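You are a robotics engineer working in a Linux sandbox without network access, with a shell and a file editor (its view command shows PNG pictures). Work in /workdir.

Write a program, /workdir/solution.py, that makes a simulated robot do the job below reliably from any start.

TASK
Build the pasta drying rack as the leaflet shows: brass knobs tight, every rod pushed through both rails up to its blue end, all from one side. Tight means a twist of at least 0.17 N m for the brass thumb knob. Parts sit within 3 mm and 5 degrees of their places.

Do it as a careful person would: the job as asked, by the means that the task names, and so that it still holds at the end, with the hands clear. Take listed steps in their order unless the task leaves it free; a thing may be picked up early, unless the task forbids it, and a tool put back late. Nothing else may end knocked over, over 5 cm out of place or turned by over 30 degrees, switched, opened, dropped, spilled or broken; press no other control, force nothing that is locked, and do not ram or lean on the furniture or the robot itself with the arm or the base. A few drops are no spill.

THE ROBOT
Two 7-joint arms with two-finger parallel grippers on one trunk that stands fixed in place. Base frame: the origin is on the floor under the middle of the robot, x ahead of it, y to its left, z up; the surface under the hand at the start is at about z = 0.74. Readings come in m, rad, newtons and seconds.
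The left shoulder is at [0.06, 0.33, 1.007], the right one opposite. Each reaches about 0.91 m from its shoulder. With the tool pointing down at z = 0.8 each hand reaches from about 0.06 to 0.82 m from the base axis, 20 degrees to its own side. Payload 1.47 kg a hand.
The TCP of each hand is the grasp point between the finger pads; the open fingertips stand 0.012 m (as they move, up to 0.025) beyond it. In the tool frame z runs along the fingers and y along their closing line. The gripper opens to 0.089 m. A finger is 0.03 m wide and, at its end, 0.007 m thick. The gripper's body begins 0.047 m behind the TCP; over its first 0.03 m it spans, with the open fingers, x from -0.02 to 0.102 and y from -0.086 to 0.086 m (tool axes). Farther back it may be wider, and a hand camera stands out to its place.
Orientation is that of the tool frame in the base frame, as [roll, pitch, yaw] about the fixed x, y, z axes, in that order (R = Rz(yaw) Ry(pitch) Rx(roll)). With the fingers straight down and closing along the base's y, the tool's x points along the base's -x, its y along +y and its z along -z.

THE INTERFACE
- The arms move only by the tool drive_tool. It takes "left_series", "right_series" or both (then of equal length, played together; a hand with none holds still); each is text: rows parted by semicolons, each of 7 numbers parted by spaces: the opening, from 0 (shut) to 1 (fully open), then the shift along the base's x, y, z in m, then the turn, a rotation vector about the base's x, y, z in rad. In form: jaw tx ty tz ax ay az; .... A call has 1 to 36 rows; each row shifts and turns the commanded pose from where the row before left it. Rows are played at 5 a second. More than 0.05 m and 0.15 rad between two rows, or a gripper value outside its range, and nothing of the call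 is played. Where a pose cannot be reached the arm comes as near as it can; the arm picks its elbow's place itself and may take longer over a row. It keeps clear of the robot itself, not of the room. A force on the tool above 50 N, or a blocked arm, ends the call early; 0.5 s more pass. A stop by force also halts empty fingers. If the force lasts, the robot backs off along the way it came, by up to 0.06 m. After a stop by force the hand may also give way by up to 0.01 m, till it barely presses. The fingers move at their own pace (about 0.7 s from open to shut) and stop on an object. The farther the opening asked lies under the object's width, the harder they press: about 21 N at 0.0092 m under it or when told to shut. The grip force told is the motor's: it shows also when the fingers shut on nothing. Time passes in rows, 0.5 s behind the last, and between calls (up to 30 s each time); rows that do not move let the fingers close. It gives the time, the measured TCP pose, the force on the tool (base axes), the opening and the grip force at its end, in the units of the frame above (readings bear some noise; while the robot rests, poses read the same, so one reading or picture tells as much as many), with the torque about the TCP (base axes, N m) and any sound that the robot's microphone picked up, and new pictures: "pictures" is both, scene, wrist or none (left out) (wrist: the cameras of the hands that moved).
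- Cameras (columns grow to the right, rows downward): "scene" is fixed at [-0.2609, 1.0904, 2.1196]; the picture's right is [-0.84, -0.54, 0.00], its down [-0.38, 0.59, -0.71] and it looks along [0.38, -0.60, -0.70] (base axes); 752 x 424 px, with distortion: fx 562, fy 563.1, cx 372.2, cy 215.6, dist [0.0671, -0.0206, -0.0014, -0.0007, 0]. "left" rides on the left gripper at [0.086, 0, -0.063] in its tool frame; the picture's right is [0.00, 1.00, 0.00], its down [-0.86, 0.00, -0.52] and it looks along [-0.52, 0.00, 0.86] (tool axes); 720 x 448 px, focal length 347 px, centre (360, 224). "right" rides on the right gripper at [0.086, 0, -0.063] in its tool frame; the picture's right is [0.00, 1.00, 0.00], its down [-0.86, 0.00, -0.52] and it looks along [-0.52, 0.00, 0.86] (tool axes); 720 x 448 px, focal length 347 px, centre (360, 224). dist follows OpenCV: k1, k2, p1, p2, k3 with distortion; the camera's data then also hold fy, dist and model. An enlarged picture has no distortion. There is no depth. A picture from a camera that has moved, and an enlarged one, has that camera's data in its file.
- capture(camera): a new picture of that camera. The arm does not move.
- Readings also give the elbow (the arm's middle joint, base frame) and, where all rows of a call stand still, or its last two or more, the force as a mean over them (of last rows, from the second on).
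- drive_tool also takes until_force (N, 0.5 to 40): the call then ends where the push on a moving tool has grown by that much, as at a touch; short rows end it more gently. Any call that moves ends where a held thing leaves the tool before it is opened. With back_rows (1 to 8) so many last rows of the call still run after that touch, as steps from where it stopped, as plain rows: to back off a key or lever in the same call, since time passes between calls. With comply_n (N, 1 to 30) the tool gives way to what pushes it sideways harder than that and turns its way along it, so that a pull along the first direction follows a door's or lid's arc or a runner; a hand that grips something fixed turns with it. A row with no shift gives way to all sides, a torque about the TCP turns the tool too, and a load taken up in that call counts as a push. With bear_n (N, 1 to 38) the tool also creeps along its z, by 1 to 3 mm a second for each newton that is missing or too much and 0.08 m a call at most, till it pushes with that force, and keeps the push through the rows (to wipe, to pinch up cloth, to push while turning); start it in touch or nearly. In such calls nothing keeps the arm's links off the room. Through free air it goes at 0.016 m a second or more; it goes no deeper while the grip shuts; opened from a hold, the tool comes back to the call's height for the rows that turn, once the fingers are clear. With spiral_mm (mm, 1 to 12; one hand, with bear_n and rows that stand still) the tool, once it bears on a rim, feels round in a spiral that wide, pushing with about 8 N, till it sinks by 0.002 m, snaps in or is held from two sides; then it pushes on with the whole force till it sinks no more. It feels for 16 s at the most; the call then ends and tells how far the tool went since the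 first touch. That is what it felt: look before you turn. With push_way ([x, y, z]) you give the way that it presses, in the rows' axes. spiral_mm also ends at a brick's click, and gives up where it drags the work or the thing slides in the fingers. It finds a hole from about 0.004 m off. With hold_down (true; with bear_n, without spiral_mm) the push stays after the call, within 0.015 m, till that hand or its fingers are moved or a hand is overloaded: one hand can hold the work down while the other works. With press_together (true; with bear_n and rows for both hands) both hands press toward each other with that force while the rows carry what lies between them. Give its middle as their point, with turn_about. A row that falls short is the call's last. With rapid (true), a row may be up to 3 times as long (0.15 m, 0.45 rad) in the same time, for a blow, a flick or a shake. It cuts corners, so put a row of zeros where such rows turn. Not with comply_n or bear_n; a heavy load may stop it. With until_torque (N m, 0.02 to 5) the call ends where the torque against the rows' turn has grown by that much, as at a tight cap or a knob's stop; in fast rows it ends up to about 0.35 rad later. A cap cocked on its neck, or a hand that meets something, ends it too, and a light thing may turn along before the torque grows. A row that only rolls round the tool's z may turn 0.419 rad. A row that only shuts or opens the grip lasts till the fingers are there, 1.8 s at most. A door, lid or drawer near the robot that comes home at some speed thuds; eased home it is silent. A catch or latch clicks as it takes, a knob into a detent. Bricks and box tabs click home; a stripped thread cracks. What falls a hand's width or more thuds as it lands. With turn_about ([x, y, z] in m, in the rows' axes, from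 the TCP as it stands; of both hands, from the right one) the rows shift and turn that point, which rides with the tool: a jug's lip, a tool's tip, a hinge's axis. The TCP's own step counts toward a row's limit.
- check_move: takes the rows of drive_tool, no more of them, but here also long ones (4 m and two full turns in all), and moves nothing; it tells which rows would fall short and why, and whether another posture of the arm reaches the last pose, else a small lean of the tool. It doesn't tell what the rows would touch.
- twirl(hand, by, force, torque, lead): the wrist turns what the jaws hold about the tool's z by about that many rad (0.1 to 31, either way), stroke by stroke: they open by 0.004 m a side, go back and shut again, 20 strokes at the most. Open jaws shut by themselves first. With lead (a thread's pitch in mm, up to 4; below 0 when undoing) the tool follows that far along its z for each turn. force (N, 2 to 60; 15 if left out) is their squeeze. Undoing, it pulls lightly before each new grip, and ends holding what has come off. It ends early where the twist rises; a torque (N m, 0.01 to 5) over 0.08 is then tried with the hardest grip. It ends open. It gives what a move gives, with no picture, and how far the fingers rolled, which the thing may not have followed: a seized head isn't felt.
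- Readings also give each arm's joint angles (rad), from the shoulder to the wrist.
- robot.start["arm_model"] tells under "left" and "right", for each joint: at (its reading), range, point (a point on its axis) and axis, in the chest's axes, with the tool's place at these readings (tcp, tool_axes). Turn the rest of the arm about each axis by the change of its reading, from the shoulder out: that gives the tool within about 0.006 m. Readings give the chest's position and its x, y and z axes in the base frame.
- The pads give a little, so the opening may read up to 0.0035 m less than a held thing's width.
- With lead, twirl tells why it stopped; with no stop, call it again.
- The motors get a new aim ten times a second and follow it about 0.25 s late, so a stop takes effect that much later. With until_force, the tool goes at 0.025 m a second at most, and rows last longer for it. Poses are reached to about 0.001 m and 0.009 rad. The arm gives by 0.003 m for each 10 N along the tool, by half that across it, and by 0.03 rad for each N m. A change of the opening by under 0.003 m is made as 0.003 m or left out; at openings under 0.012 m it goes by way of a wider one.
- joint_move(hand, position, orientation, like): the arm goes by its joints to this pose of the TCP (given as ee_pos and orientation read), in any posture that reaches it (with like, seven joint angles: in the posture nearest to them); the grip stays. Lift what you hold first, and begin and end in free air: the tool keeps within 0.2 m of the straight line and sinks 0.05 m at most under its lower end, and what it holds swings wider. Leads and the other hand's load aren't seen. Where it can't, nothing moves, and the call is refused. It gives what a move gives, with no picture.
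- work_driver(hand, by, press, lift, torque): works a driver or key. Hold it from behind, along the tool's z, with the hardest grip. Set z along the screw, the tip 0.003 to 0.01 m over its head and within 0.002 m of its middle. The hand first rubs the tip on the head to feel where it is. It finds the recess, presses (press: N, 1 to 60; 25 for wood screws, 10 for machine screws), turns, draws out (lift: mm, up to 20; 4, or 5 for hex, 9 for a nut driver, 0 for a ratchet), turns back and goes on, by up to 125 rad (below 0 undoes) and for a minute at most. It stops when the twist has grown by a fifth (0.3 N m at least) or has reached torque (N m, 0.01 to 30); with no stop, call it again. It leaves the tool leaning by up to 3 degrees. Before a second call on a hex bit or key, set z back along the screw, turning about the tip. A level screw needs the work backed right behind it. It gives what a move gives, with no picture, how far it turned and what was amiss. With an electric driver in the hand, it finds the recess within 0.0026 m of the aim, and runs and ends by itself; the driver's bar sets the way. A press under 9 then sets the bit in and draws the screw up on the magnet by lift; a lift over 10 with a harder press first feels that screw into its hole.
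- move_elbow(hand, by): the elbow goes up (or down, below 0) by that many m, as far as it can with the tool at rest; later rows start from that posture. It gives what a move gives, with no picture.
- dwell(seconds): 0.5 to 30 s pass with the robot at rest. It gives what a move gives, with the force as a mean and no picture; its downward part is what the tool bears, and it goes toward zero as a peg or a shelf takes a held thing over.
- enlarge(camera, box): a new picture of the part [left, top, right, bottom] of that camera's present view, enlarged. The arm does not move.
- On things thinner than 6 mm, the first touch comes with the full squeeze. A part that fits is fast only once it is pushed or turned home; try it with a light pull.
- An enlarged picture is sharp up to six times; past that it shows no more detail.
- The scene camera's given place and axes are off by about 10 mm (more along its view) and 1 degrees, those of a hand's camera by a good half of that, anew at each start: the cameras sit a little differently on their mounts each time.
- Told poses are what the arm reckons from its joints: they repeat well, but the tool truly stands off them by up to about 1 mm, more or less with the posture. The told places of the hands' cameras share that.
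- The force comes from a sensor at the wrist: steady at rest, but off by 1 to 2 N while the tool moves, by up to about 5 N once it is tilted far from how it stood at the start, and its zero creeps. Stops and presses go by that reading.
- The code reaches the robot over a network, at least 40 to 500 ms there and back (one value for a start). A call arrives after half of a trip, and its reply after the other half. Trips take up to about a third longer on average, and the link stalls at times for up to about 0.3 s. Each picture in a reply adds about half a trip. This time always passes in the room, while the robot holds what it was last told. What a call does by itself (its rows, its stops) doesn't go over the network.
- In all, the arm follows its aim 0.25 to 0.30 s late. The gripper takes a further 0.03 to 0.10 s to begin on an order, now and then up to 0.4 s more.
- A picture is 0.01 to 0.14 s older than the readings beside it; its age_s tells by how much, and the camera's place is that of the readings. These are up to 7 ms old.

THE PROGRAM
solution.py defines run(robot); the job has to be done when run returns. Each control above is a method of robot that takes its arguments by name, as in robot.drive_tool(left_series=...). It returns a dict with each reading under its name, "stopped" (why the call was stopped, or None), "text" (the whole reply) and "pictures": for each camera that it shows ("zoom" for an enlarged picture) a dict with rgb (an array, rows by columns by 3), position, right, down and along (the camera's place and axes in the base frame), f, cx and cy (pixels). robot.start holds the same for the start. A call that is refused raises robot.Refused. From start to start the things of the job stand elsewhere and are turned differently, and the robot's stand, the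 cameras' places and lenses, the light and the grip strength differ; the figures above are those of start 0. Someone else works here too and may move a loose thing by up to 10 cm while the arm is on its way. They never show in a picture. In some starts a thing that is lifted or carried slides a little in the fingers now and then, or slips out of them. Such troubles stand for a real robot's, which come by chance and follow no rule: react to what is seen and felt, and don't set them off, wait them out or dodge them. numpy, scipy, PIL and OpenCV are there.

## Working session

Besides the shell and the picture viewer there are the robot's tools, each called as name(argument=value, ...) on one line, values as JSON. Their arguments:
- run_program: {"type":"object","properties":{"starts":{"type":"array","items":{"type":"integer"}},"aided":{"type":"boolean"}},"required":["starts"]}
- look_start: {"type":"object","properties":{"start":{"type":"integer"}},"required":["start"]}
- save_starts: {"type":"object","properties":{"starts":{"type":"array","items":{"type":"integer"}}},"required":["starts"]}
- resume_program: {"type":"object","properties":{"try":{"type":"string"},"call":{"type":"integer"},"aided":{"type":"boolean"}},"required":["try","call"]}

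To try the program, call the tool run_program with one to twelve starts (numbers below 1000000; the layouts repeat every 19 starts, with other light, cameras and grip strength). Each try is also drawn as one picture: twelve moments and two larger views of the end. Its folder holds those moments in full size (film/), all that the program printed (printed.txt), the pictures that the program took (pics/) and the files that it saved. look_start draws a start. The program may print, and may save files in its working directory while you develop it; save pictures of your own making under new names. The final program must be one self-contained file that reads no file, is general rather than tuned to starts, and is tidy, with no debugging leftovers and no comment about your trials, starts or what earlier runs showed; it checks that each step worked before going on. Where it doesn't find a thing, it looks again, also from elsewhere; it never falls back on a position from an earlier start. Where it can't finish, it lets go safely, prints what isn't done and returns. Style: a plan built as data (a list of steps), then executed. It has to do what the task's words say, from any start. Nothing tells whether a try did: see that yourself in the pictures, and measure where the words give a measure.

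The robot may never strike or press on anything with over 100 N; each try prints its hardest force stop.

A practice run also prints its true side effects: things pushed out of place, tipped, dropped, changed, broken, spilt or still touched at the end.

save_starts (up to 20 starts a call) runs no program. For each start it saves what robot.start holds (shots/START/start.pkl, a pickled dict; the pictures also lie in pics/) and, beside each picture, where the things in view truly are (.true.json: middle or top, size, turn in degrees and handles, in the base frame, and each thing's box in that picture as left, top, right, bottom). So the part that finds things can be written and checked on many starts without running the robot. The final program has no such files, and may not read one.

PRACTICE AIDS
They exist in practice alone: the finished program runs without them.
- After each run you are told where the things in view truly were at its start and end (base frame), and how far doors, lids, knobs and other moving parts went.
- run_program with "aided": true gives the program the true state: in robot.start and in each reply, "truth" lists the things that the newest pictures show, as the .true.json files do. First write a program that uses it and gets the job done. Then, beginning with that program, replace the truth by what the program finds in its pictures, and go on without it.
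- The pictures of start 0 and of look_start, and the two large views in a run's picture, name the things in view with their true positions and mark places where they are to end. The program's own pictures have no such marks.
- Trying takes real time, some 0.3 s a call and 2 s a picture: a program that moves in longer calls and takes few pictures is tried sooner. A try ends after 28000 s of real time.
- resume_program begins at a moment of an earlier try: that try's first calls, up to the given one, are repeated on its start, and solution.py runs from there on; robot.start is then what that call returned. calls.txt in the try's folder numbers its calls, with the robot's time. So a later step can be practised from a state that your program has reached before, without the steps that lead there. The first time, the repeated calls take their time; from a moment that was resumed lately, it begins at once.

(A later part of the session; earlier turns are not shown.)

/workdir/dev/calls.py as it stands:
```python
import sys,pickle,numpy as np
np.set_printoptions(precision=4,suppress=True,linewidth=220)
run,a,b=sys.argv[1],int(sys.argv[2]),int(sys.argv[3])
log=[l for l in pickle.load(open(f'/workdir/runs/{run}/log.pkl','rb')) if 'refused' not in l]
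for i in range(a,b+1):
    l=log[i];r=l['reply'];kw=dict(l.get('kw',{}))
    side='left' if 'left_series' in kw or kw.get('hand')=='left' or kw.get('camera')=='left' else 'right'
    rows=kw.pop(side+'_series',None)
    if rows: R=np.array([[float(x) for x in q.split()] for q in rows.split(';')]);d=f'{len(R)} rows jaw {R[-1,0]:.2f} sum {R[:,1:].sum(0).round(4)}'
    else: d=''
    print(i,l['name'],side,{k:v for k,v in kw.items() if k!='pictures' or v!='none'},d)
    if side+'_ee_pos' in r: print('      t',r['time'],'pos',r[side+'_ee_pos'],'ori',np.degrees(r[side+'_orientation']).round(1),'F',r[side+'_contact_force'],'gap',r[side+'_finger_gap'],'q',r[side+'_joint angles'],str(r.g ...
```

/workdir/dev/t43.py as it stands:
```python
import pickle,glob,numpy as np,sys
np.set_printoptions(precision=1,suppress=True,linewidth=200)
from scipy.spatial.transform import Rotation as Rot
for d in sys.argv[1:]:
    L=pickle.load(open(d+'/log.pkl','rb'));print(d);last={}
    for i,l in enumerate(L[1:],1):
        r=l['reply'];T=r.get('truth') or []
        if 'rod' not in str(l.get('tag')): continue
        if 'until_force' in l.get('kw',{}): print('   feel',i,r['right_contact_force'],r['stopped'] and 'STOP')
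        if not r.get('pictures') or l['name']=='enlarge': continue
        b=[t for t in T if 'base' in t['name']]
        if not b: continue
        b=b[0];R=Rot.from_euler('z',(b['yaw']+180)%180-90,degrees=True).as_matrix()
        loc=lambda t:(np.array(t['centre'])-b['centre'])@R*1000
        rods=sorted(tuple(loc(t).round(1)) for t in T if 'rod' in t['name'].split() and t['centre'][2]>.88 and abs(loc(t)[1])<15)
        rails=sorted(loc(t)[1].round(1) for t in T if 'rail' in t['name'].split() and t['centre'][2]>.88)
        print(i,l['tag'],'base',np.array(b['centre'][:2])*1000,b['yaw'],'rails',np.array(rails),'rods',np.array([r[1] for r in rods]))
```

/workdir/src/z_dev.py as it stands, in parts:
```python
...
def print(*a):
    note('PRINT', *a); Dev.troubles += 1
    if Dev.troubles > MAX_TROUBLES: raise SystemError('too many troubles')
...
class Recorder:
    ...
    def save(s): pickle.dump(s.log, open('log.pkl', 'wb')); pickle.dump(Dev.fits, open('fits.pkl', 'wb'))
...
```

```bash
cd /workdir && for s in 78 80 82 83 88 89 91 92 93 94; do python3 dev/t43.py runs/020_start$s | grep -v feel | grep check_rods | sed -n '1p;$p' | cut -c1-200; grep -A40 '=== check_rods' runs/020_start$s/out.txt | grep 'short rod' | head -7 | awk '{printf "%s ", $4}'; echo; done
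```

```text
473 check_rods  base [532. -46.] -83.0 rails [-84.6  84.5] rods [4.8 4.8 4.9 4.  4.  4.2 3.3]
473 check_rods  base [532. -46.] -83.0 rails [-84.6  84.5] rods [4.8 4.8 4.9 4.  4.  4.2 3.3]
0.9 0.7 1.0 1.0 1.3 1.1 1.0 
472 check_rods  base [556.  21.] -94.0 rails [-85.3  84.2] rods [3.3 3.5 2.8 3.  3.2 2.5 2.6]
624 check_rods  base [556.  21.] -94.0 rails [-85.3  84.2] rods [3.3 3.5 2.8 3.  3.2 2.4 2.6]
2.1 2.2 2.0 1.7 2.0 2.3 2.1 
409 check_rods  base [496.  35.] -83.0 rails [-82.7  84.6] rods [5.7 5.8 5.9 5.  5.2 5.2 5.3]
417 check_rods  base [496.  35.] -83.0 rails [-82.7  84.6] rods [5.7 5.8 5.9 5.  5.2 5.2 5.3]
0.9 2.9 0.3 0.0 -0.0 -0.2 -0.4 
541 check_rods  base [534.  36.] -95.0 rails [-83.4  84.4] rods [5.7 5.5 5.3 5.1 4.9 4.6 3.4]
541 check_rods  base [534.  36.] -95.0 rails [-83.4  84.4] rods [5.7 5.5 5.3 5.1 4.9 4.6 3.4]
0.2 0.1 -0.1 -0.2 -0.3 -0.5 -0.7 
416 check_rods  base [534.  13.] -102.0 rails [-85.9  83.7] rods [3.2 2.8 2.4 2.9 2.7 2.3 1.9]
416 check_rods  base [534.  13.] -102.0 rails [-85.9  83.7] rods [3.2 2.8 2.4 2.9 2.7 2.3 1.9]
1.6 1.6 1.6 1.4 1.4 1.4 1.3 
416 check_rods  base [544.  10.] -95.0 rails [-83.3  84.4] rods [4.7 3.5 3.3 3.1 2.8 2.6 2.4]
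432 check_rods  base [544.  10.] -95.0 rails [-83.3  84.4] rods [4.7 4.5 4.3 4.1 3.9 5.6 5.4]
3.4 -0.5 0.5 0.3 0.2 1.7 0.1 
468 check_rods  base [532.  96.] -99.0 rails [-85.   85.2] rods [3.1 3.  3.1 3.1 3.  3.1 3. ]
468 check_rods  base [532.  96.] -99.0 rails [-85.   85.2] rods [3.1 3.  3.1 3.1 3.  3.1 3. ]
1.5 1.5 1.5 1.4 1.4 1.3 1.4 
462 check_rods  base [435. -25.] -93.0 rails [-84.1  85.1] rods [4.  4.7 4.3 5.  4.7 4.3 5. ]
462 check_rods  base [435. -25.] -93.0 rails [-84.1  85.1] rods [4.  4.7 4.3 5.  4.7 4.3 5. ]
1.0 1.3 1.5 1.6 1.5 1.2 1.1 
486 check_rods  base [538.  11.] -88.0 rails [-86.1  84.1] rods [2.4 1.2 1.1 3.  1.9 2.8 2.6]
494 check_rods  base [538.  11.] -88.0 rails [-86.1  84.1] rods [2.4 2.2 2.1 3.  2.9 2.8 2.6]
1.6 1.4 2.7 1.5 2.4 0.6 1.5 
442 check_rods  base [486. -44.] -82.0 rails [-85.7  84.9] rods [3.5 3.  3.5 3.1 2.6 2.1 2.8]
588 check_rods  base [486. -44.] -82.0 rails [-84.7  84.9] rods [3.5 4.  3.5 3.1 2.6 3.1 2.6]
2.3 2.4 2.6 1.9 2.5 2.2 0.2 
```

```bash
cd /workdir && ls runs/020_start80 runs/020_start80/pics | head -30; cat runs/020_start80/printed.txt | tail -60 | cut -c1-220
```

```text
runs/020_start80:
calls.txt
film
film.png
fits.pkl
log.pkl
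out.txt
pics
printed.txt
solution.py

runs/020_start80/pics:
000_left.json
000_left.png
000_right.json
000_right.png
000_scene.json
000_scene.png
008_left.json
008_left.png
010_left.json
010_left.png
013_left.json
013_left.png
016_left.json
016_left.png
018_left.json
018_left.png
023_right.json
023_right.png
```

```bash
cd /workdir && for s in 94 78 93; do echo "#### $s"; sed -n '/=== mount rod 3/,/=== check_rods/p' runs/020_start$s/out.txt | grep -E '===|hold|sight_load|sight_seat|push|PRINT' | cut -c1-170 | head -64; done
```

```text
#### 94
=== mount rod 3 t 817.1 call 284
   hold right [ 0.393 -0.33   0.758] grasp 0 lean [ 25. -14.] [25.  3.] roll -68 -102 stretch 0.27 0.5
   c293 sight_load rod 0.96 [-0.1 -0.   1.   0.  -0.5  0.7] true [-0.7 -1.9 -0.9] tilt 90
   c293 sight_seat rail 0.90 [-0.  -0.6  1.1  0.  -0.   0. ] true 
   push rod MISSED [-38.2   0.9  -0.2   0.3   0.2   0. ] touch [-0.8 -2.  -0.1]
   c299 sight_load rod 0.95 [-0.  -0.  -0.2  0.  -0.1  0.2] true [-1.1 -2.2 -0.6] tilt 90
   c299 sight_seat rail 0.91 [-0.   0.7  1.1  0.  -0.   0. ] true 
   push rod home [-21.8  -0.4  -0.5   0.1   0.2   0.1] free [ 1.4 -1.4 -0.4]
   c304 sight_seat rail 0.81 [-0.   0.1  0.3  0.1 -0.   0. ] true 
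=== mount rod 2 t 886.6 call 308
   hold right [ 0.436 -0.33   0.759] grasp 0 lean [ 26. -28.] [ 30. -24.] roll -66 -97 stretch 0.26 0.34
   c316 sight_load rod 0.95 [-0.9 -0.1  1.8 -0.  -0.3 -0.6] true [-0.9 -1.5 -0.3] tilt 90
   c316 sight_seat rail 0.88 [ 0.  -0.8  0.6 -0.   0.  -0. ] true 
   push rod MISSED [-36.    0.4   0.5   0.1   0.3   0.1] touch [ 0.4 -0.3 -0.5]
   c322 sight_load rod 0.94 [-0.1  0.1  0.1  0.  -0.2  0.4] true [-0.9 -1.4 -0.7] tilt 90
   c322 sight_seat rail 0.85 [ 0.  -0.6  0.6 -0.   0.  -0. ] true 
   push rod MISSED [-38.5  -0.   -0.5   0.1   0.1   0.1] touch [ 1.1 -1.9 -0.2]
   c328 sight_load rod 0.94 [-0.1 -0.   0.   0.  -0.2  0.2] true [-0.3 -1.7 -0.7] tilt 90
   c328 sight_seat rail 0.88 [ 0.  -0.7  0.6 -0.   0.  -0. ] true 
   push rod home [-22.8   1.   -0.   -0.    0.3   0. ] free [-0.5 -2.3  0. ]
   c333 sight_seat rail 0.84 [ 0.  -0.2  0.1  0.  -0.  -0.2] true 
=== mount rod 1 t 975.6 call 337
   hold right [ 0.476 -0.331  0.759] grasp 0 lean [ 25. -14.] [ 30. -24.] roll -71 -98 stretch 0.34 0.31
   c345 sight_load rod 0.93 [-0.5 -0.1  0.8 -0.   0.7 -0.8] true [-1.2 -1.6 -0.4] tilt 90
   c345 sight_seat rail 0.90 [-0.  -0.7  0.9  0.  -0.   0. ] true 
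   push rod MISSED [-33.8   0.8   0.3   0.1   0.5  -0.3] touch [ 0.9 -0.6  0. ]
   c351 sight_load rod 0.93 [-0.4 -0.   0.2 -0.  -0.1 -0. ] true [-0.3 -1.3 -1.1] tilt 90
   c351 sight_seat rail 0.88 [-0.  -0.7  1.2 -0.  -0.   0. ] true 
   push rod MISSED [-35.2   0.6  -0.    0.1   0.2  -0.1] touch [ 1.3 -1.4 -0.4]
   c357 sight_load rod 0.93 [-0.1  0.   0.1 -0.   0.1 -0. ] true [-1.1 -1.9 -1. ] tilt 90
   c357 sight_seat rail 0.89 [ 0.  -0.7  0.9 -0.   0.  -0. ] true 
   push rod MISSED [-36.8   0.4   0.    0.   -0.1  -0.3] touch [ 1.  -2.2 -0.6]
   c363 sight_load rod 0.93 [-0.1 -0.   0.1 -0.  -0.1  0.1] true [-0.8 -1.3 -0.9] tilt 90
   c363 sight_seat rail 0.91 [-0.  -0.8  1.2 -0.  -0.   0. ] true 
   push rod home [-22.1   0.3   0.2  -0.1   0.    0. ] free [ 0.1 -2.6 -2.5]
   c368 sight_seat rail 0.84 [ 0.  -0.6  0.3  0.1 -0.1 -0.1] true 
=== mount rod 0 t 1085.7 call 372
   hold right [ 0.52  -0.33   0.759] grasp 0 lean [ 26. -28.] [ 30. -24.] roll -69 -99 stretch 0.33 0.28
   c380 sight_load rod 0.94 [-1.1 -0.1  1.4 -0.   0.  -0.5] true [-0.8 -1.5 -0.8] tilt 90
   c380 sight_seat rail 0.90 [-0.  -0.9  1.2  0.  -0.   0. ] true 
   push rod home [-22.6   0.6  -0.2  -0.1   0.1   0.1] free [-0.4 -2.7 -0.5]
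   c385 sight_seat rail 0.87 [ 0.  -0.7  0.2  0.1 -0.1 -0. ] true 
=== mount rod -1 t 1126.6 call 389
   hold right [ 0.561 -0.331  0.759] grasp 0 lean [ 25. -14.] [ 30. -24.] roll -74 -100 stretch 0.41 0.25
   c397 sight_load rod 0.93 [-0.9 -0.1  1.2 -0.   0.6 -0.5] true [-0.7 -2.  -0.3] tilt 90
   c397 sight_seat rail 0.89 [-0.  -1.   0.9 -0.  -0.   0. ] true 
   push rod home [-23.1   0.6   0.2  -0.1   0.2  -0.3] free [-1.  -2.6 -0.1]
   c402 sight_seat rail 0.87 [-0.  -0.1  0.6  0.  -0.1 -0.1] true 
=== mount rod -2 t 1169.0 call 406
   hold right [ 0.604 -0.331  0.759] grasp 0 lean [ 25. -14.] [ 30. -24.] roll -75 -101 stretch 0.45 0.22
   c414 sight_load rod 0.89 [-0.6  0.   0.6  0.   0.1  0.3] true [-0.7 -1.2 -0.9] tilt 90
   c414 sight_seat rail 0.89 [ 0.  -0.7  1.1 -0.  -0.   0. ] true 
   push rod home [-22.5   0.4   0.3  -0.5  -0.1  -0. ] free [-1.2 -2.1 -0.2]
   c419 sight_seat rail 0.88 [ 0.  -0.   0.5  0.  -0.1 -0.1] true 
=== mount rod -3 t 1209.4 call 423
   hold right [ 0.647 -0.331  0.759] grasp 0 lean [25. -0.] [ 27. -11.] roll -80 -106 stretch 0.55 0.25
   c431 sight_load rod 0.95 [ 0.3 -0.1  1.2 -0.  -0.1 -0.4] true [-0.8 -1.  -0.5] tilt 90
   c431 sight_seat rail 0.00 LOW [0. 0. 0. 0. 0. 0.] true 
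   push rod home [-22.5  -0.3   0.9  -0.   -0.1  -0. ] free [-1.8 -2.7  1.2]
   c436 sight_seat rail 0.91 [ 0.  -0.4  0.2  0.  -0.1  0. ] true 
=== check_rods  t 1252.3 call 440
#### 78
=== mount rod 3 t 1032.6 call 333
   hold right [ 0.444 -0.332  0.759] grasp 0 lean [ 25. -14.] [25.  3.] roll -70 -102 stretch 0.31 0.54
   c342 sight_load rod 0.95 [-0.4 -0.   1.3 -0.  -0.2  0.6] true [-0.3 -1.6  0.2] tilt 90
   c342 sight_seat rail 0.90 [-0.  -0.3  0.1  0.  -0.  -0. ] true 
   push rod MISSED [-32.    0.4   0.2   0.3  -0.2   0.2] touch [-1.7 -1.6 -0.2]
   c348 sight_load rod 0.95 [-0.3  0.   0.2 -0.  -0.3  0.1] true [-0.3 -0.5 -0.5] tilt 90
   c348 sight_seat rail 0.88 [-0.  -0.3  0.3  0.   0.  -0. ] true 
   push rod MISSED [-38.3   0.4   0.1  -0.1   0.2   0.2] touch [ 0.3 -1.6 -0.4]
   c354 sight_load rod 0.94 [ 0.8  0.  -0.3 -0.  -0.3  0.1] true [-0.3  0.1 -0.7] tilt 90
   c354 sight_seat rail 0.88 [-0.  -0.1  0.4  0.  -0.  -0. ] true 
   push rod MISSED [-42.    0.2   0.1  -0.3  -0.2   0.2] touch [ 0.3 -2.2 -0.9]
   c360 sight_load rod 0.95 [ 0.3 -0.  -0.1 -0.   0.   0.1] true [-0.2 -0.2 -0.9] tilt 90
   c360 sight_seat rail 0.88 [-0.  -0.4  0.4  0.  -0.  -0. ] true 
   push rod home [-22.    0.4  -0.3   0.1   0.1   0.1] free [ 0.1 -1.6 -0.5]
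   c365 sight_seat rail 0.75 [ 0.1  0.7  0.3 -0.  -0.1 -0.3] true 
=== mount rod 2 t 1156.8 call 369
   hold right [ 0.486 -0.333  0.759] grasp 0 lean [ 26. -28.] [ 29. -25.] roll -68 -96 stretch 0.3 0.39
   c377 sight_load rod 0.90 [-0.5 -0.1  1.2 -0.   0.   0.3] true [-0.7 -1.2 -0.6] tilt 90
   c377 sight_seat rail 0.89 [-0.  -0.6  0.6 -0.  -0.   0. ] true 
   push rod home [-21.7   0.5   0.1   0.3  -0.3  -0.1] free [-0.3 -1.9 -1.4]
   c382 sight_seat rail 0.73 [ 0.1  0.6  0.4  0.  -0.  -0.2] true 
=== mount rod 1 t 1203.4 call 386
   hold right [ 0.527 -0.332  0.759] grasp 0 lean [ 25. -14.] [ 29. -25.] roll -73 -97 stretch 0.38 0.35
   c394 sight_load rod 0.87 [-0.7 -0.1  1.6 -0.   1.3 -0.4] true [-0.1 -0.6 -0.5] tilt 89
   c394 sight_seat rail 0.90 [-0.  -0.5  0.6 -0.  -0.   0. ] true 
   push rod home [-22.    0.2   0.2  -0.1   0.3   0. ] free [-1.  -2.3 -0.7]
   c399 sight_seat rail 0.68 [ 0.  -0.1  0.6  0.  -0.  -0.1] true 
=== mount rod 0 t 1247.7 call 403
   hold right [ 0.57  -0.332  0.759] grasp 0 lean [ 26. -28.] [ 29. -25.] roll -70 -98 stretch 0.37 0.32
   c411 sight_load rod 0.89 [-1.  -0.1  1.3  0.  -0.  -0.4] true [-1.1 -0.9 -0.9] tilt 90
   c411 sight_seat rail 0.88 [ 0.   0.5  0.8 -0.   0.   0. ] true 
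   push rod home [-23.   -0.1  -0.6   0.   -0.3   0. ] free [ 0.  -1.6 -0.6]
   c416 sight_seat rail 0.70 [ 0.1  0.6  0.5  0.2 -0.   0.4] true 
=== mount rod -1 t 1293.3 call 420
   hold right [ 0.611 -0.332  0.758] grasp 0 lean [25. -0.] [ 29. -25.] roll -78 -99 stretch 0.52 0.29
   c428 sight_load rod 0.87 [-0.4 -0.1  1.  -0.   0.5 -0.1] true [-0.9 -0.6 -0.9] tilt 90
   c428 sight_seat rail 0.91 [ 0.  -0.9  0.7 -0.   0.   0. ] true 
   push rod home [-21.6   0.3   0.3  -0.2   0.3  -0.1] free [-0.8 -2.9 -2.1]
   c433 sight_seat rail 0.69 [ 0.  -0.7  0.9  0.  -0.  -0.1] true 
=== mount rod -2 t 1337.5 call 437
   hold right [ 0.655 -0.332  0.759] grasp 0 lean [ 25. -14.] [ 29. -25.] roll -76 -100 stretch 0.5 0.26
   c445 sight_load rod 0.84 [ 0.1 -0.   0.2 -0.   0.1 -0.2] true [-0.8 -0.4 -0.7] tilt 90
   c445 sight_seat rail 0.92 [ 0.  -0.7  0.6 -0.   0.   0. ] true 
   push rod home [-21.8   0.5  -0.3   0.1  -0.2  -0.3] free [-0.8 -2.3 -0.6]
   c450 sight_seat rail 0.72 [ 0.  -0.8  0.9  0.1  0.   0.1] true 
=== mount rod -3 t 1383.0 call 454
   hold right [ 0.697 -0.332  0.759] grasp 0 lean [25. -0.] [ 29. -25.] roll -80 -101 stretch 0.6 0.23
   c462 sight_load rod 0.85 [ 0.4 -0.   0.4 -0.   0.2  0.4] true [-0.5 -0.8 -0.7] tilt 90
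   c462 sight_seat rail 0.91 [-0.  -1.1  0.9 -0.  -0.  -0. ] true 
   push rod home [-22.    0.2  -0.1  -0.3   0.3  -0.1] free [-0.4 -2.2 -1.6]
   c467 sight_seat rail 0.72 [ 0.  -0.6  1.   0.1  0.   0.1] true 
=== check_rods  t 1430.8 call 471
#### 93
=== mount rod 3 t 906.0 call 340
   hold right [ 0.394 -0.234  0.759] grasp 0 lean [ 25. -14.] [25.  1.] roll -84 -111 stretch 0.22 0.54
   c349 sight_load rod 0.93 [-0.7  0.1  1.8 -0.   0.5  0. ] true [-0.4  0.5 -1.5] tilt 90
   c349 sight_seat rail 0.89 [ 0.  -0.1  1.4  0.  -0.  -0. ] true 
   push rod home [-21.9  -0.    0.5   0.    0.3   0.1] free [-1.9 -0.5 -0.6]
   c354 sight_seat rail 0.77 [ 0.   0.6  1.7 -0.  -0.  -0.1] true 
=== mount rod 2 t 951.0 call 358
   hold right [ 0.436 -0.232  0.76 ] grasp 0 lean [ 26. -14.] [ 27. -27.] roll -85 -105 stretch 0.26 0.39
   c366 sight_load rod 0.90 [-0.8  0.1  1.8 -0.   0.6 -0.2] true [-0.7 -0.7 -1.5] tilt 89
   c366 sight_seat rail 0.89 [-0.  -0.2  1.9  0.  -0.   0. ] true 
   push rod home [-21.8  -0.2  -0.    0.2  -0.   -0.1] free [-0.8 -0.6 -0.7]
   c371 sight_seat rail 0.79 [ 0.   0.8  1.9  0.  -0.  -0.2] true 
=== mount rod 1 t 989.7 call 375
   hold right [ 0.477 -0.233  0.759] grasp 0 lean [ 25. -14.] [ 27. -27.] roll -85 -106 stretch 0.3 0.36
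   c383 sight_load rod 0.91 [-1.4  0.   2.  -0.   1.2 -0.6] true [-1.1 -0.6 -1.5] tilt 89
   c383 sight_seat rail 0.90 [-0.  -0.3  1.7 -0.  -0.   0. ] true 
   push rod home [-21.9  -0.1   0.1  -0.3   0.2  -0.2] free [-1.7 -0.8 -0.3]
   c388 sight_seat rail 0.80 [ 0.1  0.8  1.9  0.   0.  -0.1] true 
=== mount rod 0 t 1028.6 call 392
   hold right [ 0.521 -0.234  0.759] grasp 0 lean [ 26. -28.] [ 27. -27.] roll -82 -108 stretch 0.29 0.33
   c400 sight_load rod 0.87 [-1.6  0.1  2.2 -0.   0.5 -0.2] true [-0.4 -1.9 -1.7] tilt 89
   c400 sight_seat rail 0.89 [-0.  -0.3  1.9  0.  -0.   0. ] true 
   push rod home [-21.5  -0.1  -0.1  -0.    0.2   0. ] free [-0.8 -0.3 -0.6]
   c405 sight_seat rail 0.82 [ 0.   0.1  1.5  0.  -0.1 -0. ] true 
=== mount rod -1 t 1065.2 call 409
   hold right [ 0.561 -0.234  0.76 ] grasp 0 lean [ 26. -14.] [ 27. -27.] roll -85 -109 stretch 0.38 0.3
   c417 sight_load rod 0.91 [-0.8  0.   1.7 -0.   1.  -0.6] true [-1.2 -0.4 -1.8] tilt 89
   c417 sight_seat rail 0.90 [-0.  -0.4  1.8  0.  -0.   0. ] true 
   push rod home [-22.   -0.1  -0.1  -0.    0.1   0. ] free [-1.8 -0.8 -0.4]
   c422 sight_seat rail 0.83 [ 0.2 -0.4  2.   0.2  0.   0.4] true 
=== mount rod -2 t 1102.0 call 426
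   hold right [ 0.605 -0.232  0.759] grasp 0 lean [ 25. -14.] [ 27. -27.] roll -85 -111 stretch 0.42 0.27
   c434 sight_load rod 0.85 [-2.8  0.1  2.5  0.   0.5 -0. ] true [-1.  -1.8 -1.1] tilt 89
   c434 sight_seat rail 0.90 [-0.  -0.4  1.8  0.  -0.   0. ] true 
   push rod home [-25.8  -0.   -0.8  -0.3   0.1  -0.1] touch [-1.5  0.  -0.9]
   c439 sight_seat rail 0.86 [ 0.   0.   1.5  0.  -0.1 -0. ] true 
=== mount rod -3 t 1140.7 call 443
   hold right [ 0.647 -0.233  0.759] grasp 0 lean [25. -0.] [ 27. -27.] roll -89 -113 stretch 0.52 0.24
   c451 sight_load rod 0.86 [-2.4  0.1  2.1  0.  -0.   0.4] true [-1.1 -1.7 -1.7] tilt 89
   c451 sight_seat rail 0.00 LOW [0. 0. 0. 0. 0. 0.] true 
   push rod MISSED [-33.2   0.1   0.3   0.    0.2  -0.1] touch [-0.6 -3.  -0.2]
   c457 sight_load rod 0.88 [-1.8 -0.  -0.8 -0.  -0.7 -0.3] true [-0.3 -0.4 -1. ] tilt 91
   c457 sight_seat rail 0.00 LOW [0. 0. 0. 0. 0. 0.] true 
   push rod MISSED [-30.1  -0.6   0.7  -0.2   0.1   0.1] touch [-0.5 -1.   0.2]
   c463 sight_load rod 0.90 [-0.6 -0.   0.3 -0.  -0.3 -0.2] true [-1.2  0.3 -1.3] tilt 90
   c463 sight_seat rail 0.00 LOW [0. 0. 0. 0. 0. 0.] true 
   push rod MISSED [-37.9  -0.4  -0.4  -0.1   0.2  -0.2] touch [-0.9 -1.7 -0.9]
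   c469 sight_load rod 0.88 [-0.3 -0.   0.2 -0.  -0.6 -0.2] true [-0.7  0.1 -1.2] tilt 90
   c469 sight_seat rail 0.00 LOW [0. 0. 0. 0. 0. 0.] true 
   push rod MISSED [-37.1  -0.5  -0.1  -0.3   0.2  -0.3] touch [-0.4 -2.  -0.9]
   c475 sight_load rod 0.89 [ 0.6 -0.1  1.1 -0.  -0.  -0.2] true [-1.2  0.1 -2.1] tilt 90
   c475 sight_seat rail 0.00 LOW [0. 0. 0. 0. 0. 0.] true 
   push rod home [-21.8  -0.4   0.7  -0.2  -0.4   0.1] free [-1.4 -0.4 -0.1]
   c480 sight_seat rail 0.81 [ 0.  -0.3  1.7  0.1  0.1  0.2] true 
=== check_rods  t 1269.0 call 484
```

```bash
cd /workdir && grep -E '===|hold|PRINT|examine|surveyed|TRUTH|call [0-9]+ t|put_down' runs/020_start87/out.txt | cut -c1-260 | sed -n '25,80p'
```

```text
   surveyed t 438.2 missing [0, 0, 0, 0] strays [('knob', array([0.427, 0.225, 0.749]))]
   hold left [0.427 0.225 0.749] grasp 4 lean [-11. -17.] [ -8. -19.] roll -16 16 stretch 0.23 0.61
   hold left [0.427 0.225 0.749] grasp 4 lean [-11. -17.] [ -8. -19.] roll -16 16 stretch 0.23 0.61
=== tighten (1, -1) t 479.7 call 187
     call 209 t 582.1 4.869 ['stopped: the twist at the wrist rose to the torque asked for']
=== mount knob (1, 1) t 589.9 call 214
   hold left [0.779 0.329 0.749] grasp 3 lean [  0. -10.] [-4. -9.] roll 1 4 stretch 0.6 0.58
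=== tighten (1, 1) t 625.2 call 229
     call 250 t 718.1 4.538 ['stopped: the twist at the wrist rose to the torque asked for']
=== mount knob (-1, -1) t 726.2 call 255
   hold left [0.589 0.341 0.749] grasp 2 lean [-0. -0.] [0. 0.] roll 74 31 stretch 0.45 0.5
=== tighten (-1, -1) t 758.8 call 268
     call 287 t 858.4 8.587 ['stopped: the twist at the wrist rose to the torque asked for']
=== mount knob (-1, 1) t 866.4 call 292
   hold left [0.809 0.27  0.749] grasp 4 lean [  0. -20.] [ -7. -19.] roll 5 15 stretch 0.6 0.32
     call 298 t 884.7  ['heard: thud', 'stopped in row 13 (left hand): the held thing left the tool; the commanded pose is now the measured one']
PRINT Trouble in mount: the part slipped out of the fingers
   TRUTH [('base', [0.52, -0.03, 0.754], -97.0, 0), (' leg', [0.636, -0.131, 0.84], -98.0, 0), (' leg', [0.658, 0.038, 0.84], -99.0, 0), (' leg', [0.382, -0.099, 0.84], 170.0, 0), (' leg', [0.404, 0.07, 0.84], -97.0, 0), ('rail', [0.51, -0.115, 0.906], -97.0, 
   examine knob 53 [0.41  0.122 0.749] c 333 0.76 [0.414 0.123 0.752] axes [-1. -0.  0.] true -
   surveyed t 972.4 missing [0, 0, 0, 0] strays [('knob', array([0.414, 0.123, 0.752]))]
PRINT Trouble in mount: no knob lies within reach
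   TRUTH [('base', [0.52, -0.03, 0.754], -97.0, 0), (' leg', [0.636, -0.131, 0.84], -98.0, 0), (' leg', [0.658, 0.038, 0.84], -99.0, 0), (' leg', [0.382, -0.099, 0.84], 170.0, 0), (' leg', [0.404, 0.07, 0.84], -97.0, 0), ('rail', [0.51, -0.115, 0.906], -97.0, 
   examine knob 53 [0.417 0.124 0.749] c 370 0.77 [0.413 0.123 0.752] axes [-1. -0.  0.] true -
   surveyed t 1099.0 missing [0, 0, 0, 0] strays [('knob', array([0.413, 0.123, 0.752]))]
PRINT Trouble in mount: no knob lies within reach
   TRUTH [('base', [0.52, -0.03, 0.754], -97.0, 0), (' leg', [0.636, -0.131, 0.84], -98.0, 0), (' leg', [0.658, 0.038, 0.84], -99.0, 0), (' leg', [0.382, -0.099, 0.84], 170.0, 0), (' leg', [0.404, 0.07, 0.84], -97.0, 0), ('rail', [0.51, -0.115, 0.906], -97.0, 
   examine knob 53 [0.412 0.123 0.749] c 407 0.79 [0.413 0.123 0.752] axes [-1. -0.  0.] true -
   surveyed t 1224.8 missing [0, 0, 0, 0] strays [('knob', array([0.413, 0.123, 0.752]))]
PRINT Trouble in mount: no knob lies within reach
   TRUTH [('base', [0.52, -0.03, 0.754], -97.0, 0), (' leg', [0.636, -0.131, 0.84], -98.0, 0), (' leg', [0.658, 0.038, 0.84], -99.0, 0), (' leg', [0.382, -0.099, 0.84], 170.0, 0), (' leg', [0.404, 0.07, 0.84], -97.0, 0), ('rail', [0.51, -0.115, 0.906], -97.0, 
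   examine knob 53 [0.411 0.121 0.749] c 444 0.78 [0.413 0.123 0.752] axes [-1. -0.  0.] true -
   surveyed t 1350.0 missing [0, 0, 0, 0] strays [('knob', array([0.413, 0.123, 0.752]))]
PRINT Trouble in mount: no knob lies within reach
   TRUTH [('base', [0.52, -0.03, 0.754], -97.0, 0), (' leg', [0.636, -0.131, 0.84], -98.0, 0), (' leg', [0.658, 0.038, 0.84], -99.0, 0), (' leg', [0.382, -0.099, 0.84], 170.0, 0), (' leg', [0.404, 0.07, 0.84], -97.0, 0), ('rail', [0.51, -0.115, 0.906], -97.0, 
   examine knob 53 [0.417 0.124 0.749] c 480 0.78 [0.413 0.123 0.752] axes [-1. -0.  0.] true -
   surveyed t 1475.8 missing [0, 0, 0, 0] strays [('knob', array([0.413, 0.123, 0.752]))]
PRINT Trouble in mount: no knob lies within reach
   TRUTH [('base', [0.52, -0.03, 0.754], -97.0, 0), (' leg', [0.636, -0.131, 0.84], -98.0, 0), (' leg', [0.658, 0.038, 0.84], -99.0, 0), (' leg', [0.382, -0.099, 0.84], 170.0, 0), (' leg', [0.404, 0.07, 0.84], -97.0, 0), ('rail', [0.51, -0.115, 0.906], -97.0, 
=== finish  t 1509.5 call 482
PRINT Not done: knob (-1, 1), tighten knob (-1, 1), rod 3, rod 2, rod 1, rod 0, rod -1, rod -2, rod -3, check the rods
```

```bash
cd /workdir && grep -E '===|hold|PRINT|examine|surveyed|call [0-9]+ t|put_down|push|inspect' runs/020_start90/out.txt | cut -c1-230 | sed -n '22,90p'
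```

```text
   c91 inspect leg 0.88 [-0.8  0.2  0.   0.2  0.3 -0.5] true [ 1.3 -0.1 -0. ] tilt 0
   push leg home [-0.6 -0.1  1.7  0.   0.1 -0.2] touch [-0.2 -0.4  0. ]
=== mount rail -1 t 280.3 call 102
   hold left [0.557 0.247 0.753] grasp 0 lean [ 0. -1.] [-0.  0.] roll 7 41 stretch 0.43 0.56
   c104 inspect rail 0.88 [ 0.5 -0.3 -0.   0.3 -0.2  0.3] true [ 2.6 -0.9  0.1] tilt 0
   c106 inspect rail 0.92 [-0.1  0.5 -0.   0.   0.1  0. ] true [ 2.5 -0.5  0.1] tilt 0
     call 109 t 299.8  ['stopped in row 4 (left hand): the held thing left the tool; the commanded pose is now the measured one']
PRINT Trouble in mount: the part slipped out of the fingers
   examine rail 4 [0.557 0.249 0.753] c 145 0.80 [0.557 0.249 0.753] axes [-0.    0.01  1.  ] true [ 2.4 -0.   0.3] tilt 0
   surveyed t 404.0 missing [0, 0, 0, 0] strays [('rail', array([0.557, 0.249, 0.753]))]
   hold left [0.557 0.249 0.753] grasp 0 lean [0. 0.] [-0.  0.] roll 7 40 stretch 0.43 0.56
   hold left [0.557 0.249 0.753] grasp 0 lean [0. 0.] [-0.  0.] roll 7 40 stretch 0.43 0.56
   c147 inspect rail 0.85 [-0.2 -0.1 -0.1  0.3 -0.1 -0. ] true [ 2.2 -0.1  0.3] tilt 0
   c149 inspect rail 0.90 [-0.1  0.1  0.   0.   0.2  0. ] true [2.1 0.  0.3] tilt 0
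   push rail home [-0.1 -0.  -0.6  0.3  0.3 -0. ] touch [0.3 0.2 0. ]
=== mount rail 1 t 446.8 call 160
   hold left [0.65  0.311 0.753] grasp 0 lean [-0.  0.] [-0.  0.] roll 1 26 stretch 0.51 0.47
   c162 inspect rail 0.83 [-0.3 -0.1 -0.1 -0.  -0.   0.1] true [ 1.8 -0.4  0.1] tilt 0
   c164 inspect rail 0.49 LOW [-0.1  6.3 -0.  -0.   0.1 -0. ] true [-82.2 -21.1   0.1] tilt 0
PRINT Trouble in mount: the rail is not where it was
   examine rail 4 [0.566 0.285 0.753] c 199 0.82 [0.566 0.284 0.753] axes [0.   0.01 1.  ] true [ 2.3 -0.5  0.4] tilt 0
   surveyed t 567.8 missing [0, 0, 0, 0] strays [('rail', array([0.566, 0.284, 0.753]))]
   hold left [0.566 0.284 0.753] grasp 1 lean [  0. -10.] [  0. -10.] roll 4 26 stretch 0.39 0.43
   c201 inspect rail 0.89 [-0.3 -0.1 -0.1  0.1 -0.1 -0. ] true [ 2.  -0.6  0.4] tilt 0
   c203 inspect rail 0.94 [-0.   0.2  0.   0.  -0.1  0. ] true [ 2.  -0.3  0.4] tilt 0
     call 206 t 595.1  ['stopped in row 4 (left hand): the held thing left the tool; the commanded pose is now the measured one']
PRINT Trouble in mount: the part slipped out of the fingers
   examine rail 6 [0.566 0.285 0.753] c 243 0.81 [0.565 0.284 0.753] axes [0. 0. 1.] true [ 1.8 -0.2  0.3] tilt 0
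   surveyed t 708.8 missing [0, 0, 0, 0] strays [('rail', array([0.565, 0.284, 0.753]))]
   hold left [0.565 0.284 0.753] grasp 0 lean [ 0. -0.] [-0.  0.] roll 4 26 stretch 0.43 0.47
   c245 inspect rail 0.89 [-0.2 -0.2 -0.1  0.2 -0.1 -0. ] true [ 1.5 -0.4  0.3] tilt 0
   c247 inspect rail 0.89 [-0.   0.2  0.  -0.   0.1  0. ] true [ 1.5 -0.2  0.3] tilt 0
     call 250 t 740.1  ['stopped in row 4 (left hand): the held thing left the tool; the commanded pose is now the measured one']
PRINT Trouble in mount: the part slipped out of the fingers
   examine rail 4 [0.567 0.279 0.753] c 286 0.82 [0.566 0.279 0.753] axes [0. 0. 1.] true [1.8 0.2 0.4] tilt 0
   surveyed t 847.1 missing [0, 0, 0, 0] strays [('rail', array([0.566, 0.279, 0.753]))]
   hold left [0.566 0.279 0.753] grasp 0 lean [ 0. -0.] [-0.  0.] roll 3 26 stretch 0.43 0.47
   c288 inspect rail 0.89 [-0.7 -0.3 -0.1  0.3 -0.1 -0. ] true [ 1.1 -0.   0.5] tilt 0
   c290 inspect rail 0.92 [ 0.2  0.3  0.  -0.  -0.1 -0. ] true [1.3 0.3 0.5] tilt 0
   push rail home [-1.1  0.1  0.1  0.1 -0.1  0.1] touch [-0.2  0.2  0.4]
=== mount knob (1, -1) t 890.2 call 301
   hold left [0.601 0.376 0.749] grasp 4 lean [  0. -20.] [ -5. -19.] roll -5 19 stretch 0.39 0.58
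   c303 inspect knob 0.87 [-0.3  0.3 -0.  -0.  -0.   0.1] true [ 1.6  0.4 -0. ] tilt 0
   push knob home [-0.1 -0.1  0.6 -0.3  0.  -0.1] touch [-0.4  0.  -0.2]
=== tighten (1, -1) t 918.6 call 314
     call 336 t 1028.0 5.114 ['stopped: the twist at the wrist rose to the torque asked for']
=== mount knob (1, 1) t 1036.2 call 341
   hold left [0.6   0.57  0.749] grasp 2 lean [0. 0.] [-0.  0.] roll -9 21 stretch 0.51 0.59
   c344 inspect knob 0.85 [ 0.5  0.  -0.  -0.   0.   0.1] true -
   push knob home [-0.4  0.5 -0.6  0.4 -0.   0.1] touch [-0.2  0.1 -0.1]
=== tighten (1, 1) t 1070.5 call 355
     call 376 t 1162.5 4.555 ['stopped: the twist at the wrist rose to the torque asked for']
=== mount knob (-1, -1) t 1171.0 call 381
   hold left [0.667 0.359 0.749] grasp 2 lean [-0. -0.] [0. 0.] roll -3 35 stretch 0.53 0.48
   c383 inspect knob 0.84 [ 0.1  0.6 -0.  -0.   0.1  0.1] true [ 1.3 -0.1  0. ] tilt 0
   push knob home [-0.4  1.  -0.  -0.4  0.  -0.1] touch [-0.2  0.4  0.4]
=== tighten (-1, -1) t 1201.4 call 394
     call 413 t 1296.8 7.959 ['stopped: the twist at the wrist rose to the torque asked for']
=== mount knob (-1, 1) t 1305.3 call 418
   hold left [0.822 0.469 0.749] grasp 5 lean [  7. -29.] [ -7. -29.] roll 4 19 stretch 0.58 0.26
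   c420 inspect knob 0.84 [-0.3  0.1 -0.  -0.1 -0.  -0.1] true -
   push knob home [-0.7  0.1  1.4  0.2  0.1 -0.1] touch [-0.7 -0.5 -1.3]
=== tighten (-1, 1) t 1347.9 call 435
     call 456 t 1454.3 4.765 ['stopped: the twist at the wrist rose to the torque asked for']
=== mount rod 3 t 1462.7 call 461
   hold right [ 0.494 -0.232  0.759] grasp 0 lean [ 25. -14.] [25.  1.] roll -85 -113 stretch 0.31 0.54
   c464 inspect rod 0.91 [ 1.5 -0.5  0.1  0.  -0.6  0.1] true [-0.9 -0.6  0.1] tilt 90
   push rod home [-22.6   0.1  -0.2   0.2   0.2  -0.2] free [-2.6 -1.5  0.9]
=== mount rod 2 t 1511.5 call 479
```

```bash
cd /workdir && python3 dev/calls.py 020_start90 107 112 | cut -c1-330; python3 dev/calls.py 020_start90 204 208 | cut -c1-330; python3 dev/calls.py 020_start90 248 251 | cut -c1-330;  python3 dev/calls.py 020_start90 291 294 | cut -c1-330; cat dev/slips.py; for b in 016 017 018 020; do python3 dev/slips.py $b | cut -c1-200; done
```

```text
107 drive_tool left {'until_force': 8} 3 rows jaw 0.32 sum [ 0.0004 -0.0004 -0.05    0.     -0.002   0.001 ]
      t 296.7 pos [0.5574, 0.246, 0.767] ori [-180.    -0.4   -2.6] F [0.1, -0.2, -0.2] gap 0.0282 q [0.511, 0.454, -0.346, 2.107, 0.258, 0.614, -0.061] None
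108 drive_tool left {} 1 rows jaw 0.00 sum [0. 0. 0. 0. 0. 0.]
      t 298.1 pos [0.5574, 0.2462, 0.7671] ori [-180.    -0.4   -2.6] F [0.0, -0.1, 0.6] gap 0.0179 q [0.511, 0.452, -0.346, 2.108, 0.258, 0.613, -0.061] None
109 drive_tool left {} 4 rows jaw 0.00 sum [0.    0.    0.045 0.    0.    0.   ]
      t 299.8 pos [0.557, 0.2463, 0.8123] ori [-180.    -0.4   -2.7] F [0.0, -0.2, -0.3] gap 0.0 q [0.536, 0.353, -0.38, 2.1, 0.194, 0.716, -0.016] stopped in row 4 (left hand): the held thing left the tool; the comman
110 drive_tool left {} 1 rows jaw 0.11 sum [0. 0. 0. 0. 0. 0.]
      t 301.3 pos [0.5569, 0.2462, 0.8124] ori [-180.    -0.4   -2.6] F [-0.1, -0.1, -0.2] gap 0.0099 q [0.534, 0.353, -0.38, 2.1, 0.194, 0.716, -0.016] None
111 drive_tool left {} 3 rows jaw 0.11 sum [-0.0004  0.      0.05    0.      0.      0.    ]
      t 302.9 pos [0.556, 0.2465, 0.8619] ori [-180.    -0.4   -2.7] F [-0.1, 0.0, -0.2] gap 0.0099 q [0.55, 0.255, -0.401, 2.068, 0.131, 0.836, 0.028] None
112 drive_tool left {} 8 rows jaw 0.11 sum [-0.1949  0.1734  0.2278  0.      0.008   0.047 ]
      t 305.7 pos [0.3613, 0.4192, 1.0899] ori [179.9   0.    0. ] F [-0.1, 0.0, 0.2] gap 0.0099 q [0.379, -0.639, -0.459, 2.183, -0.265, 1.546, 0.007] None
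204 drive_tool left {'until_force': 8} 2 rows jaw 0.32 sum [ 0.0087 -0.0001 -0.0492  0.      0.002   0.001 ]
      t 591.8 pos [0.5674, 0.2841, 0.7697] ori [-179.6   -9.6   -0.9] F [-0.1, -0.2, -0.4] gap 0.0275 q [-0.126, 0.387, 0.202, 2.241, -0.253, 0.363, 0.271] None
205 drive_tool left {} 1 rows jaw 0.00 sum [0. 0. 0. 0. 0. 0.]
      t 593.3 pos [0.5672, 0.284, 0.7699] ori [-179.6   -9.6   -0.9] F [-0.3, -0.1, -0.5] gap 0.0179 q [-0.126, 0.387, 0.202, 2.241, -0.253, 0.363, 0.271] None
206 drive_tool left {} 4 rows jaw 0.00 sum [0.    0.    0.045 0.    0.    0.   ]
      t 595.1 pos [0.5676, 0.2833, 0.815] ori [-179.7   -9.7   -1. ] F [-0.1, -0.2, -0.7] gap 0.0 q [-0.157, 0.278, 0.248, 2.238, -0.183, 0.473, 0.216] stopped in row 4 (left hand): the held thing left the tool; the comman
207 drive_tool left {} 1 rows jaw 0.11 sum [0. 0. 0. 0. 0. 0.]
      t 596.5 pos [0.5676, 0.2833, 0.815] ori [-179.7   -9.6   -0.9] F [-0.1, -0.1, -0.7] gap 0.0099 q [-0.157, 0.278, 0.248, 2.236, -0.183, 0.476, 0.216] None
208 drive_tool left {} 2 rows jaw 0.11 sum [-0.0085 -0.0001  0.0493  0.      0.      0.    ]
      t 597.9 pos [0.5588, 0.2833, 0.8645] ori [-179.7   -9.7   -0.9] F [-0.1, 0.2, -0.7] gap 0.0099 q [-0.178, 0.145, 0.278, 2.241, -0.105, 0.595, 0.161] None
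248 drive_tool left {'until_force': 8} 3 rows jaw 0.32 sum [ 0.     -0.0003 -0.05    0.     -0.003   0.    ]
      t 736.6 pos [0.5671, 0.2834, 0.767] ori [179.9  -0.2  -1.2] F [0.0, 0.2, -0.2] gap 0.0282 q [-0.01, 0.443, 0.103, 2.089, -0.075, 0.609, 0.124] None
249 drive_tool left {} 1 rows jaw 0.00 sum [0. 0. 0. 0. 0. 0.]
      t 738.1 pos [0.5674, 0.2834, 0.7675] ori [179.9  -0.2  -1.1] F [0.1, 0.1, -0.1] gap 0.0179 q [-0.01, 0.442, 0.103, 2.089, -0.073, 0.609, 0.124] None
250 drive_tool left {} 4 rows jaw 0.00 sum [0.    0.    0.045 0.    0.    0.   ]
      t 740.1 pos [0.5671, 0.2834, 0.8124] ori [179.9  -0.3  -1.1] F [0.2, 0.2, -0.4] gap 0.0 q [-0.017, 0.344, 0.112, 2.079, -0.056, 0.716, 0.11] stopped in row 4 (left hand): the held thing left the tool; the comman
251 drive_tool left {} 1 rows jaw 0.11 sum [0. 0. 0. 0. 0. 0.]
      t 741.4 pos [0.5671, 0.2834, 0.8124] ori [179.9  -0.2  -1.1] F [0.1, 0.2, -0.4] gap 0.0099 q [-0.017, 0.346, 0.112, 2.079, -0.056, 0.717, 0.11] None
291 drive_tool left {'until_force': 8} 2 rows jaw 0.32 sum [-0.0003 -0.0004 -0.05    0.      0.001  -0.001 ]
      t 869.9 pos [0.5681, 0.2779, 0.7667] ori [179.9   0.1  -2.8] F [-0.2, 0.1, -0.2] gap 0.0282 q [-0.393, 0.511, 0.506, 2.065, -0.394, 0.661, 0.326] None
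292 drive_tool left {} 1 rows jaw 0.00 sum [0. 0. 0. 0. 0. 0.]
      t 871.2 pos [0.5681, 0.278, 0.7669] ori [-180.     0.    -2.8] F [-0.1, 0.1, 0.0] gap 0.0179 q [-0.393, 0.51, 0.506, 2.065, -0.394, 0.661, 0.326] None
293 drive_tool left {} 4 rows jaw 0.00 sum [0.    0.    0.045 0.    0.    0.   ]
      t 873.0 pos [0.568, 0.2785, 0.8121] ori [179.9   0.1  -2.8] F [-0.1, 0.5, -0.8] gap 0.0179 q [-0.431, 0.41, 0.557, 2.058, -0.311, 0.756, 0.269] None
294 drive_tool left {} 11 rows jaw 0.00 sum [-0.0312 -0.1601  0.1753  0.001  -0.002   0.083 ]
      t 876.3 pos [0.5365, 0.1185, 0.987] ori [180.    0.2   1.6] F [-0.1, 0.2, -1.0] gap 0.0179 q [-0.279, 0.216, 0.766, 1.784, -0.159, 1.208, 0.56] None
import pickle,glob,sys,numpy as np
np.set_printoptions(precision=3,suppress=True,linewidth=200)
for d in sorted(sum((glob.glob(f'/workdir/runs/{b}_*') for b in sys.argv[1:]),[])):
    try: log=[l for l in pickle.load(open(d+'/log.pkl','rb')) if 'refused' not in l]
    except Exception: continue
    grip={}
    for i,l in enumerate(log):
        r=l['reply'];kw=l.get('kw',{})
        for s in('left','right'):
            if s+'_series' in kw:
                rows=kw[s+'_series'].split(';')
                if len(rows)==1 and float(rows[0].split()[0])==0 and r[s+'_finger_gap']>.003: grip[s]=(i,r['time'],np.array(r[s+'_ee_pos']),r[s+'_finger_gap'])
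                elif s in grip and float(rows[-1].split()[0])>0: del grip[s]
                elif s in grip and ('left the tool' in str(r.get('stopped')) or r[s+'_finger_gap']<grip[s][3]-.004):
                    g=grip.pop(s);print(d[14:],l.get('tag'),'call +',i-g[0],'t +',round(r['time']-g[1],1),'moved',np.array(r[s+'_ee_pos'])-g[2],'rows',len(rows),'gap',r[s+'_finger_gap'],str(r.get('stopped'))[:18])
017_start57 flip (1, 1) call + 1 t + 1.5 moved [-0.    -0.     0.045] rows 4 gap 0.0 stopped in row 4 (
017_start58 flip None call + 1 t + 1.2 moved [-0.001 -0.001  0.026] rows 4 gap 0.0 stopped in row 3 (
017_start59 flip (-1, 1) call + 1 t + 1.0 moved [-0.001  0.     0.027] rows 4 gap 0.0 stopped in row 3 (
017_start63 mount rail 1 call + 2 t + 4.0 moved [-0.064 -0.131  0.225] rows 11 gap 0.0 stopped in row 10 
018_start82 mount leg (-1, -1) call + 2 t + 5.3 moved [-0.198 -0.511  0.065] rows 16 gap 0.0053 None
018_start82 mount leg (-1, -1) call + 2 t + 2.9 moved [-0.032  0.143  0.026] rows 4 gap 0.0 stopped in row 4 (
020_start78 mount leg (-1, -1) call + 1 t + 2.0 moved [0.    0.    0.045] rows 4 gap 0.0056 stopped in row 4 (
020_start83 mount rail -1 call + 1 t + 1.4 moved [ 0.001 -0.     0.046] rows 4 gap 0.0096 None
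020_start83 mount knob (1, 1) call + 1 t + 1.5 moved [-0.001 -0.     0.045] rows 4 gap 0.0 stopped in row 4 (
020_start87 mount knob (-1, 1) call + 2 t + 5.4 moved [-0.319 -0.146  0.225] rows 17 gap 0.0 stopped in row 13 
020_start90 mount rail -1 call + 1 t + 1.7 moved [-0.     0.     0.045] rows 4 gap 0.0 stopped in row 4 (
020_start90 mount rail 1 call + 1 t + 1.8 moved [ 0.    -0.001  0.045] rows 4 gap 0.0 stopped in row 4 (
020_start90 mount rail 1 call + 1 t + 2.0 moved [-0.     0.     0.045] rows 4 gap 0.0 stopped in row 4 (
020_start91 mount knob (-1, 1) call + 2 t + 4.7 moved [-0.26  -0.152  0.226] rows 18 gap 0.0 stopped in row 12 
020_start93 mount leg (-1, -1) call + 2 t + 5.0 moved [-0.166 -0.524  0.065] rows 16 gap 0.0 stopped in row 16 
```

```bash
cd /workdir && python3 - <<'E'
from PIL import Image
import glob
fs=[f for f in sorted(glob.glob('runs/020_start87/pics/*.png')) if 326<=int(f.split('/')[-1][:3])<=333]
print(fs)
ims=[Image.open(f).convert('RGB').resize((560,350)) for f in fs][:6]
W=Image.new('RGB',(560*3,700))
for i,m in enumerate(ims): W.paste(m,(i%3*560,i//3*350))
W.save('/tmp/m.png')
E
cat dev/t41.py; grep -m1 -A0 'TRUTH' <(sed -n '/t 884.7/,$p' runs/020_start87/out.txt)
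```

```text
[]
import sys,time,re,numpy as np,collections
sys.path.insert(0,'/workdir/dev');import fake
kinds=sys.argv[1].split(',');res=collections.Counter()
for i in map(int,sys.argv[2:]):
    def hook(m,T):
        rng=np.random.default_rng(i);m.TIME_LIMIT=1e9;m.MAX_TROUBLES=1e9
        def x(b):
            loose=list(b.loose)
            for kind in kinds*3:
                part={'leg':m.LEG,'rail':m.RAIL,'rim':m.KNOB,'flip':m.KNOB,'rod':m.ROD,'flipbase':m.KNOB,'upbase':m.KNOB}[kind]
                order=[m.LEG,m.RAIL,m.KNOB,m.ROD];k=order.index(part)
                b.loose=[t for t in loose if order.index(t.part)>k]
                slots={m.LEG:m.CORNERS,m.RAIL:[-1,1],m.KNOB:m.CORNERS,m.ROD:list(m.HOLES)}
                n=rng.integers(len(slots[part]));slot=slots[part][n]
                b.mounted={(p,s):0. for p in order[:k] for s in slots[p]};b.mounted.update({(part,s):0. for s in slots[part][:n]})
                rest={'leg':m.LYING,'rail':m.RAIL.rests[1][1][0],'rim':m.ON_RIM,'flip':m.FLIPPED,'flipbase':m.FLIPPED,'upbase':m.shift(z=.014),'rod':m.ROD.rests[1][1][0]@m.shift(x=-.1)}[kind]
                while 1:
                    p=b.middle+(rng.uniform(-.15,.2),rng.uniform(.1,.5)*(-1 if part is m.ROD else 1),0)
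                    if 'base' in kind: p=m.place(b.base,(rng.uniform(-.13,.13),rng.uniform(-.09,.09),0))
                    t=m.Thing(part,m.shift(*p)@m.turn(z=rng.uniform(0,360)*(1 if part is not m.RAIL else .15)-27)@rest);S=m.part_spheres(t)
                    if m.clearance(S[:,:3],S[:,3],b.obstacles()[int('base' in kind):])>.003 and S[:,0].min()>.33: break
                b.loose.append(t);b.bare=m.bare_table([],b.obstacles());m.note('CASE',kind,slot,t.middle().round(2),t.pose[:2,2].round(1) if part is not m.ROD else t.pose[:2,0].round(1));t0=time.time();b.tried=[]
                try: b.mount(part,slot);res[kind,'ok']+=1
                except m.Mishap as e: m.note('FAIL',e);b.let_go();res[kind,'fail']+=1
                m.note('TIME',round(time.time()-t0))
                b.finish()
        m.PLAN=m.PLAN[:7]+[('x',x)]
    o=fake.trial(i,hook).split('\n');print('####',i);print('\n'.join(l[:170] for l in o if re.search('CASE|FAIL|hold |STRETCH|ROLL|HIGH|Error|line |TIME [1-9][0-9]',l)))
print(sorted(res.items()))
   TRUTH [('base', [0.52, -0.03, 0.754], -97.0, 0), (' leg', [0.636, -0.131, 0.84], -98.0, 0), (' leg', [0.658, 0.038, 0.84], -99.0, 0), (' leg', [0.382, -0.099, 0.84], 170.0, 0), (' leg', [0.404, 0.07, 0.84], -97.0, 0), ('rail', [0.51, -0.115, 0.906], -97.0, 0), ('rail', [0.531, 0.053, 0.906], -97.0, 0), (' rod', [0.494, -0.287, 0.759], 180.0, 90), (' rod', [0.536, -0.287, 0.759], 180.0, 90), (' rod', [0.576, -0.287, 0.759], 0.0, 90), (' rod', [0.62, -0.287, 0.759], 180.0, 90), (' rod', [0.66, -0.287, 0.759], 0.0, 90), (' rod', [0.704, -0.287, 0.759], 180.0, 90), (' rod', [0.746, -0.287, 0.759], 180.0, 90), ('knob', [0.382, -0.099, 0.926], -44.0, 0), ('knob', [0.658, 0.038, 0.926], 61.0, 0)]
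```

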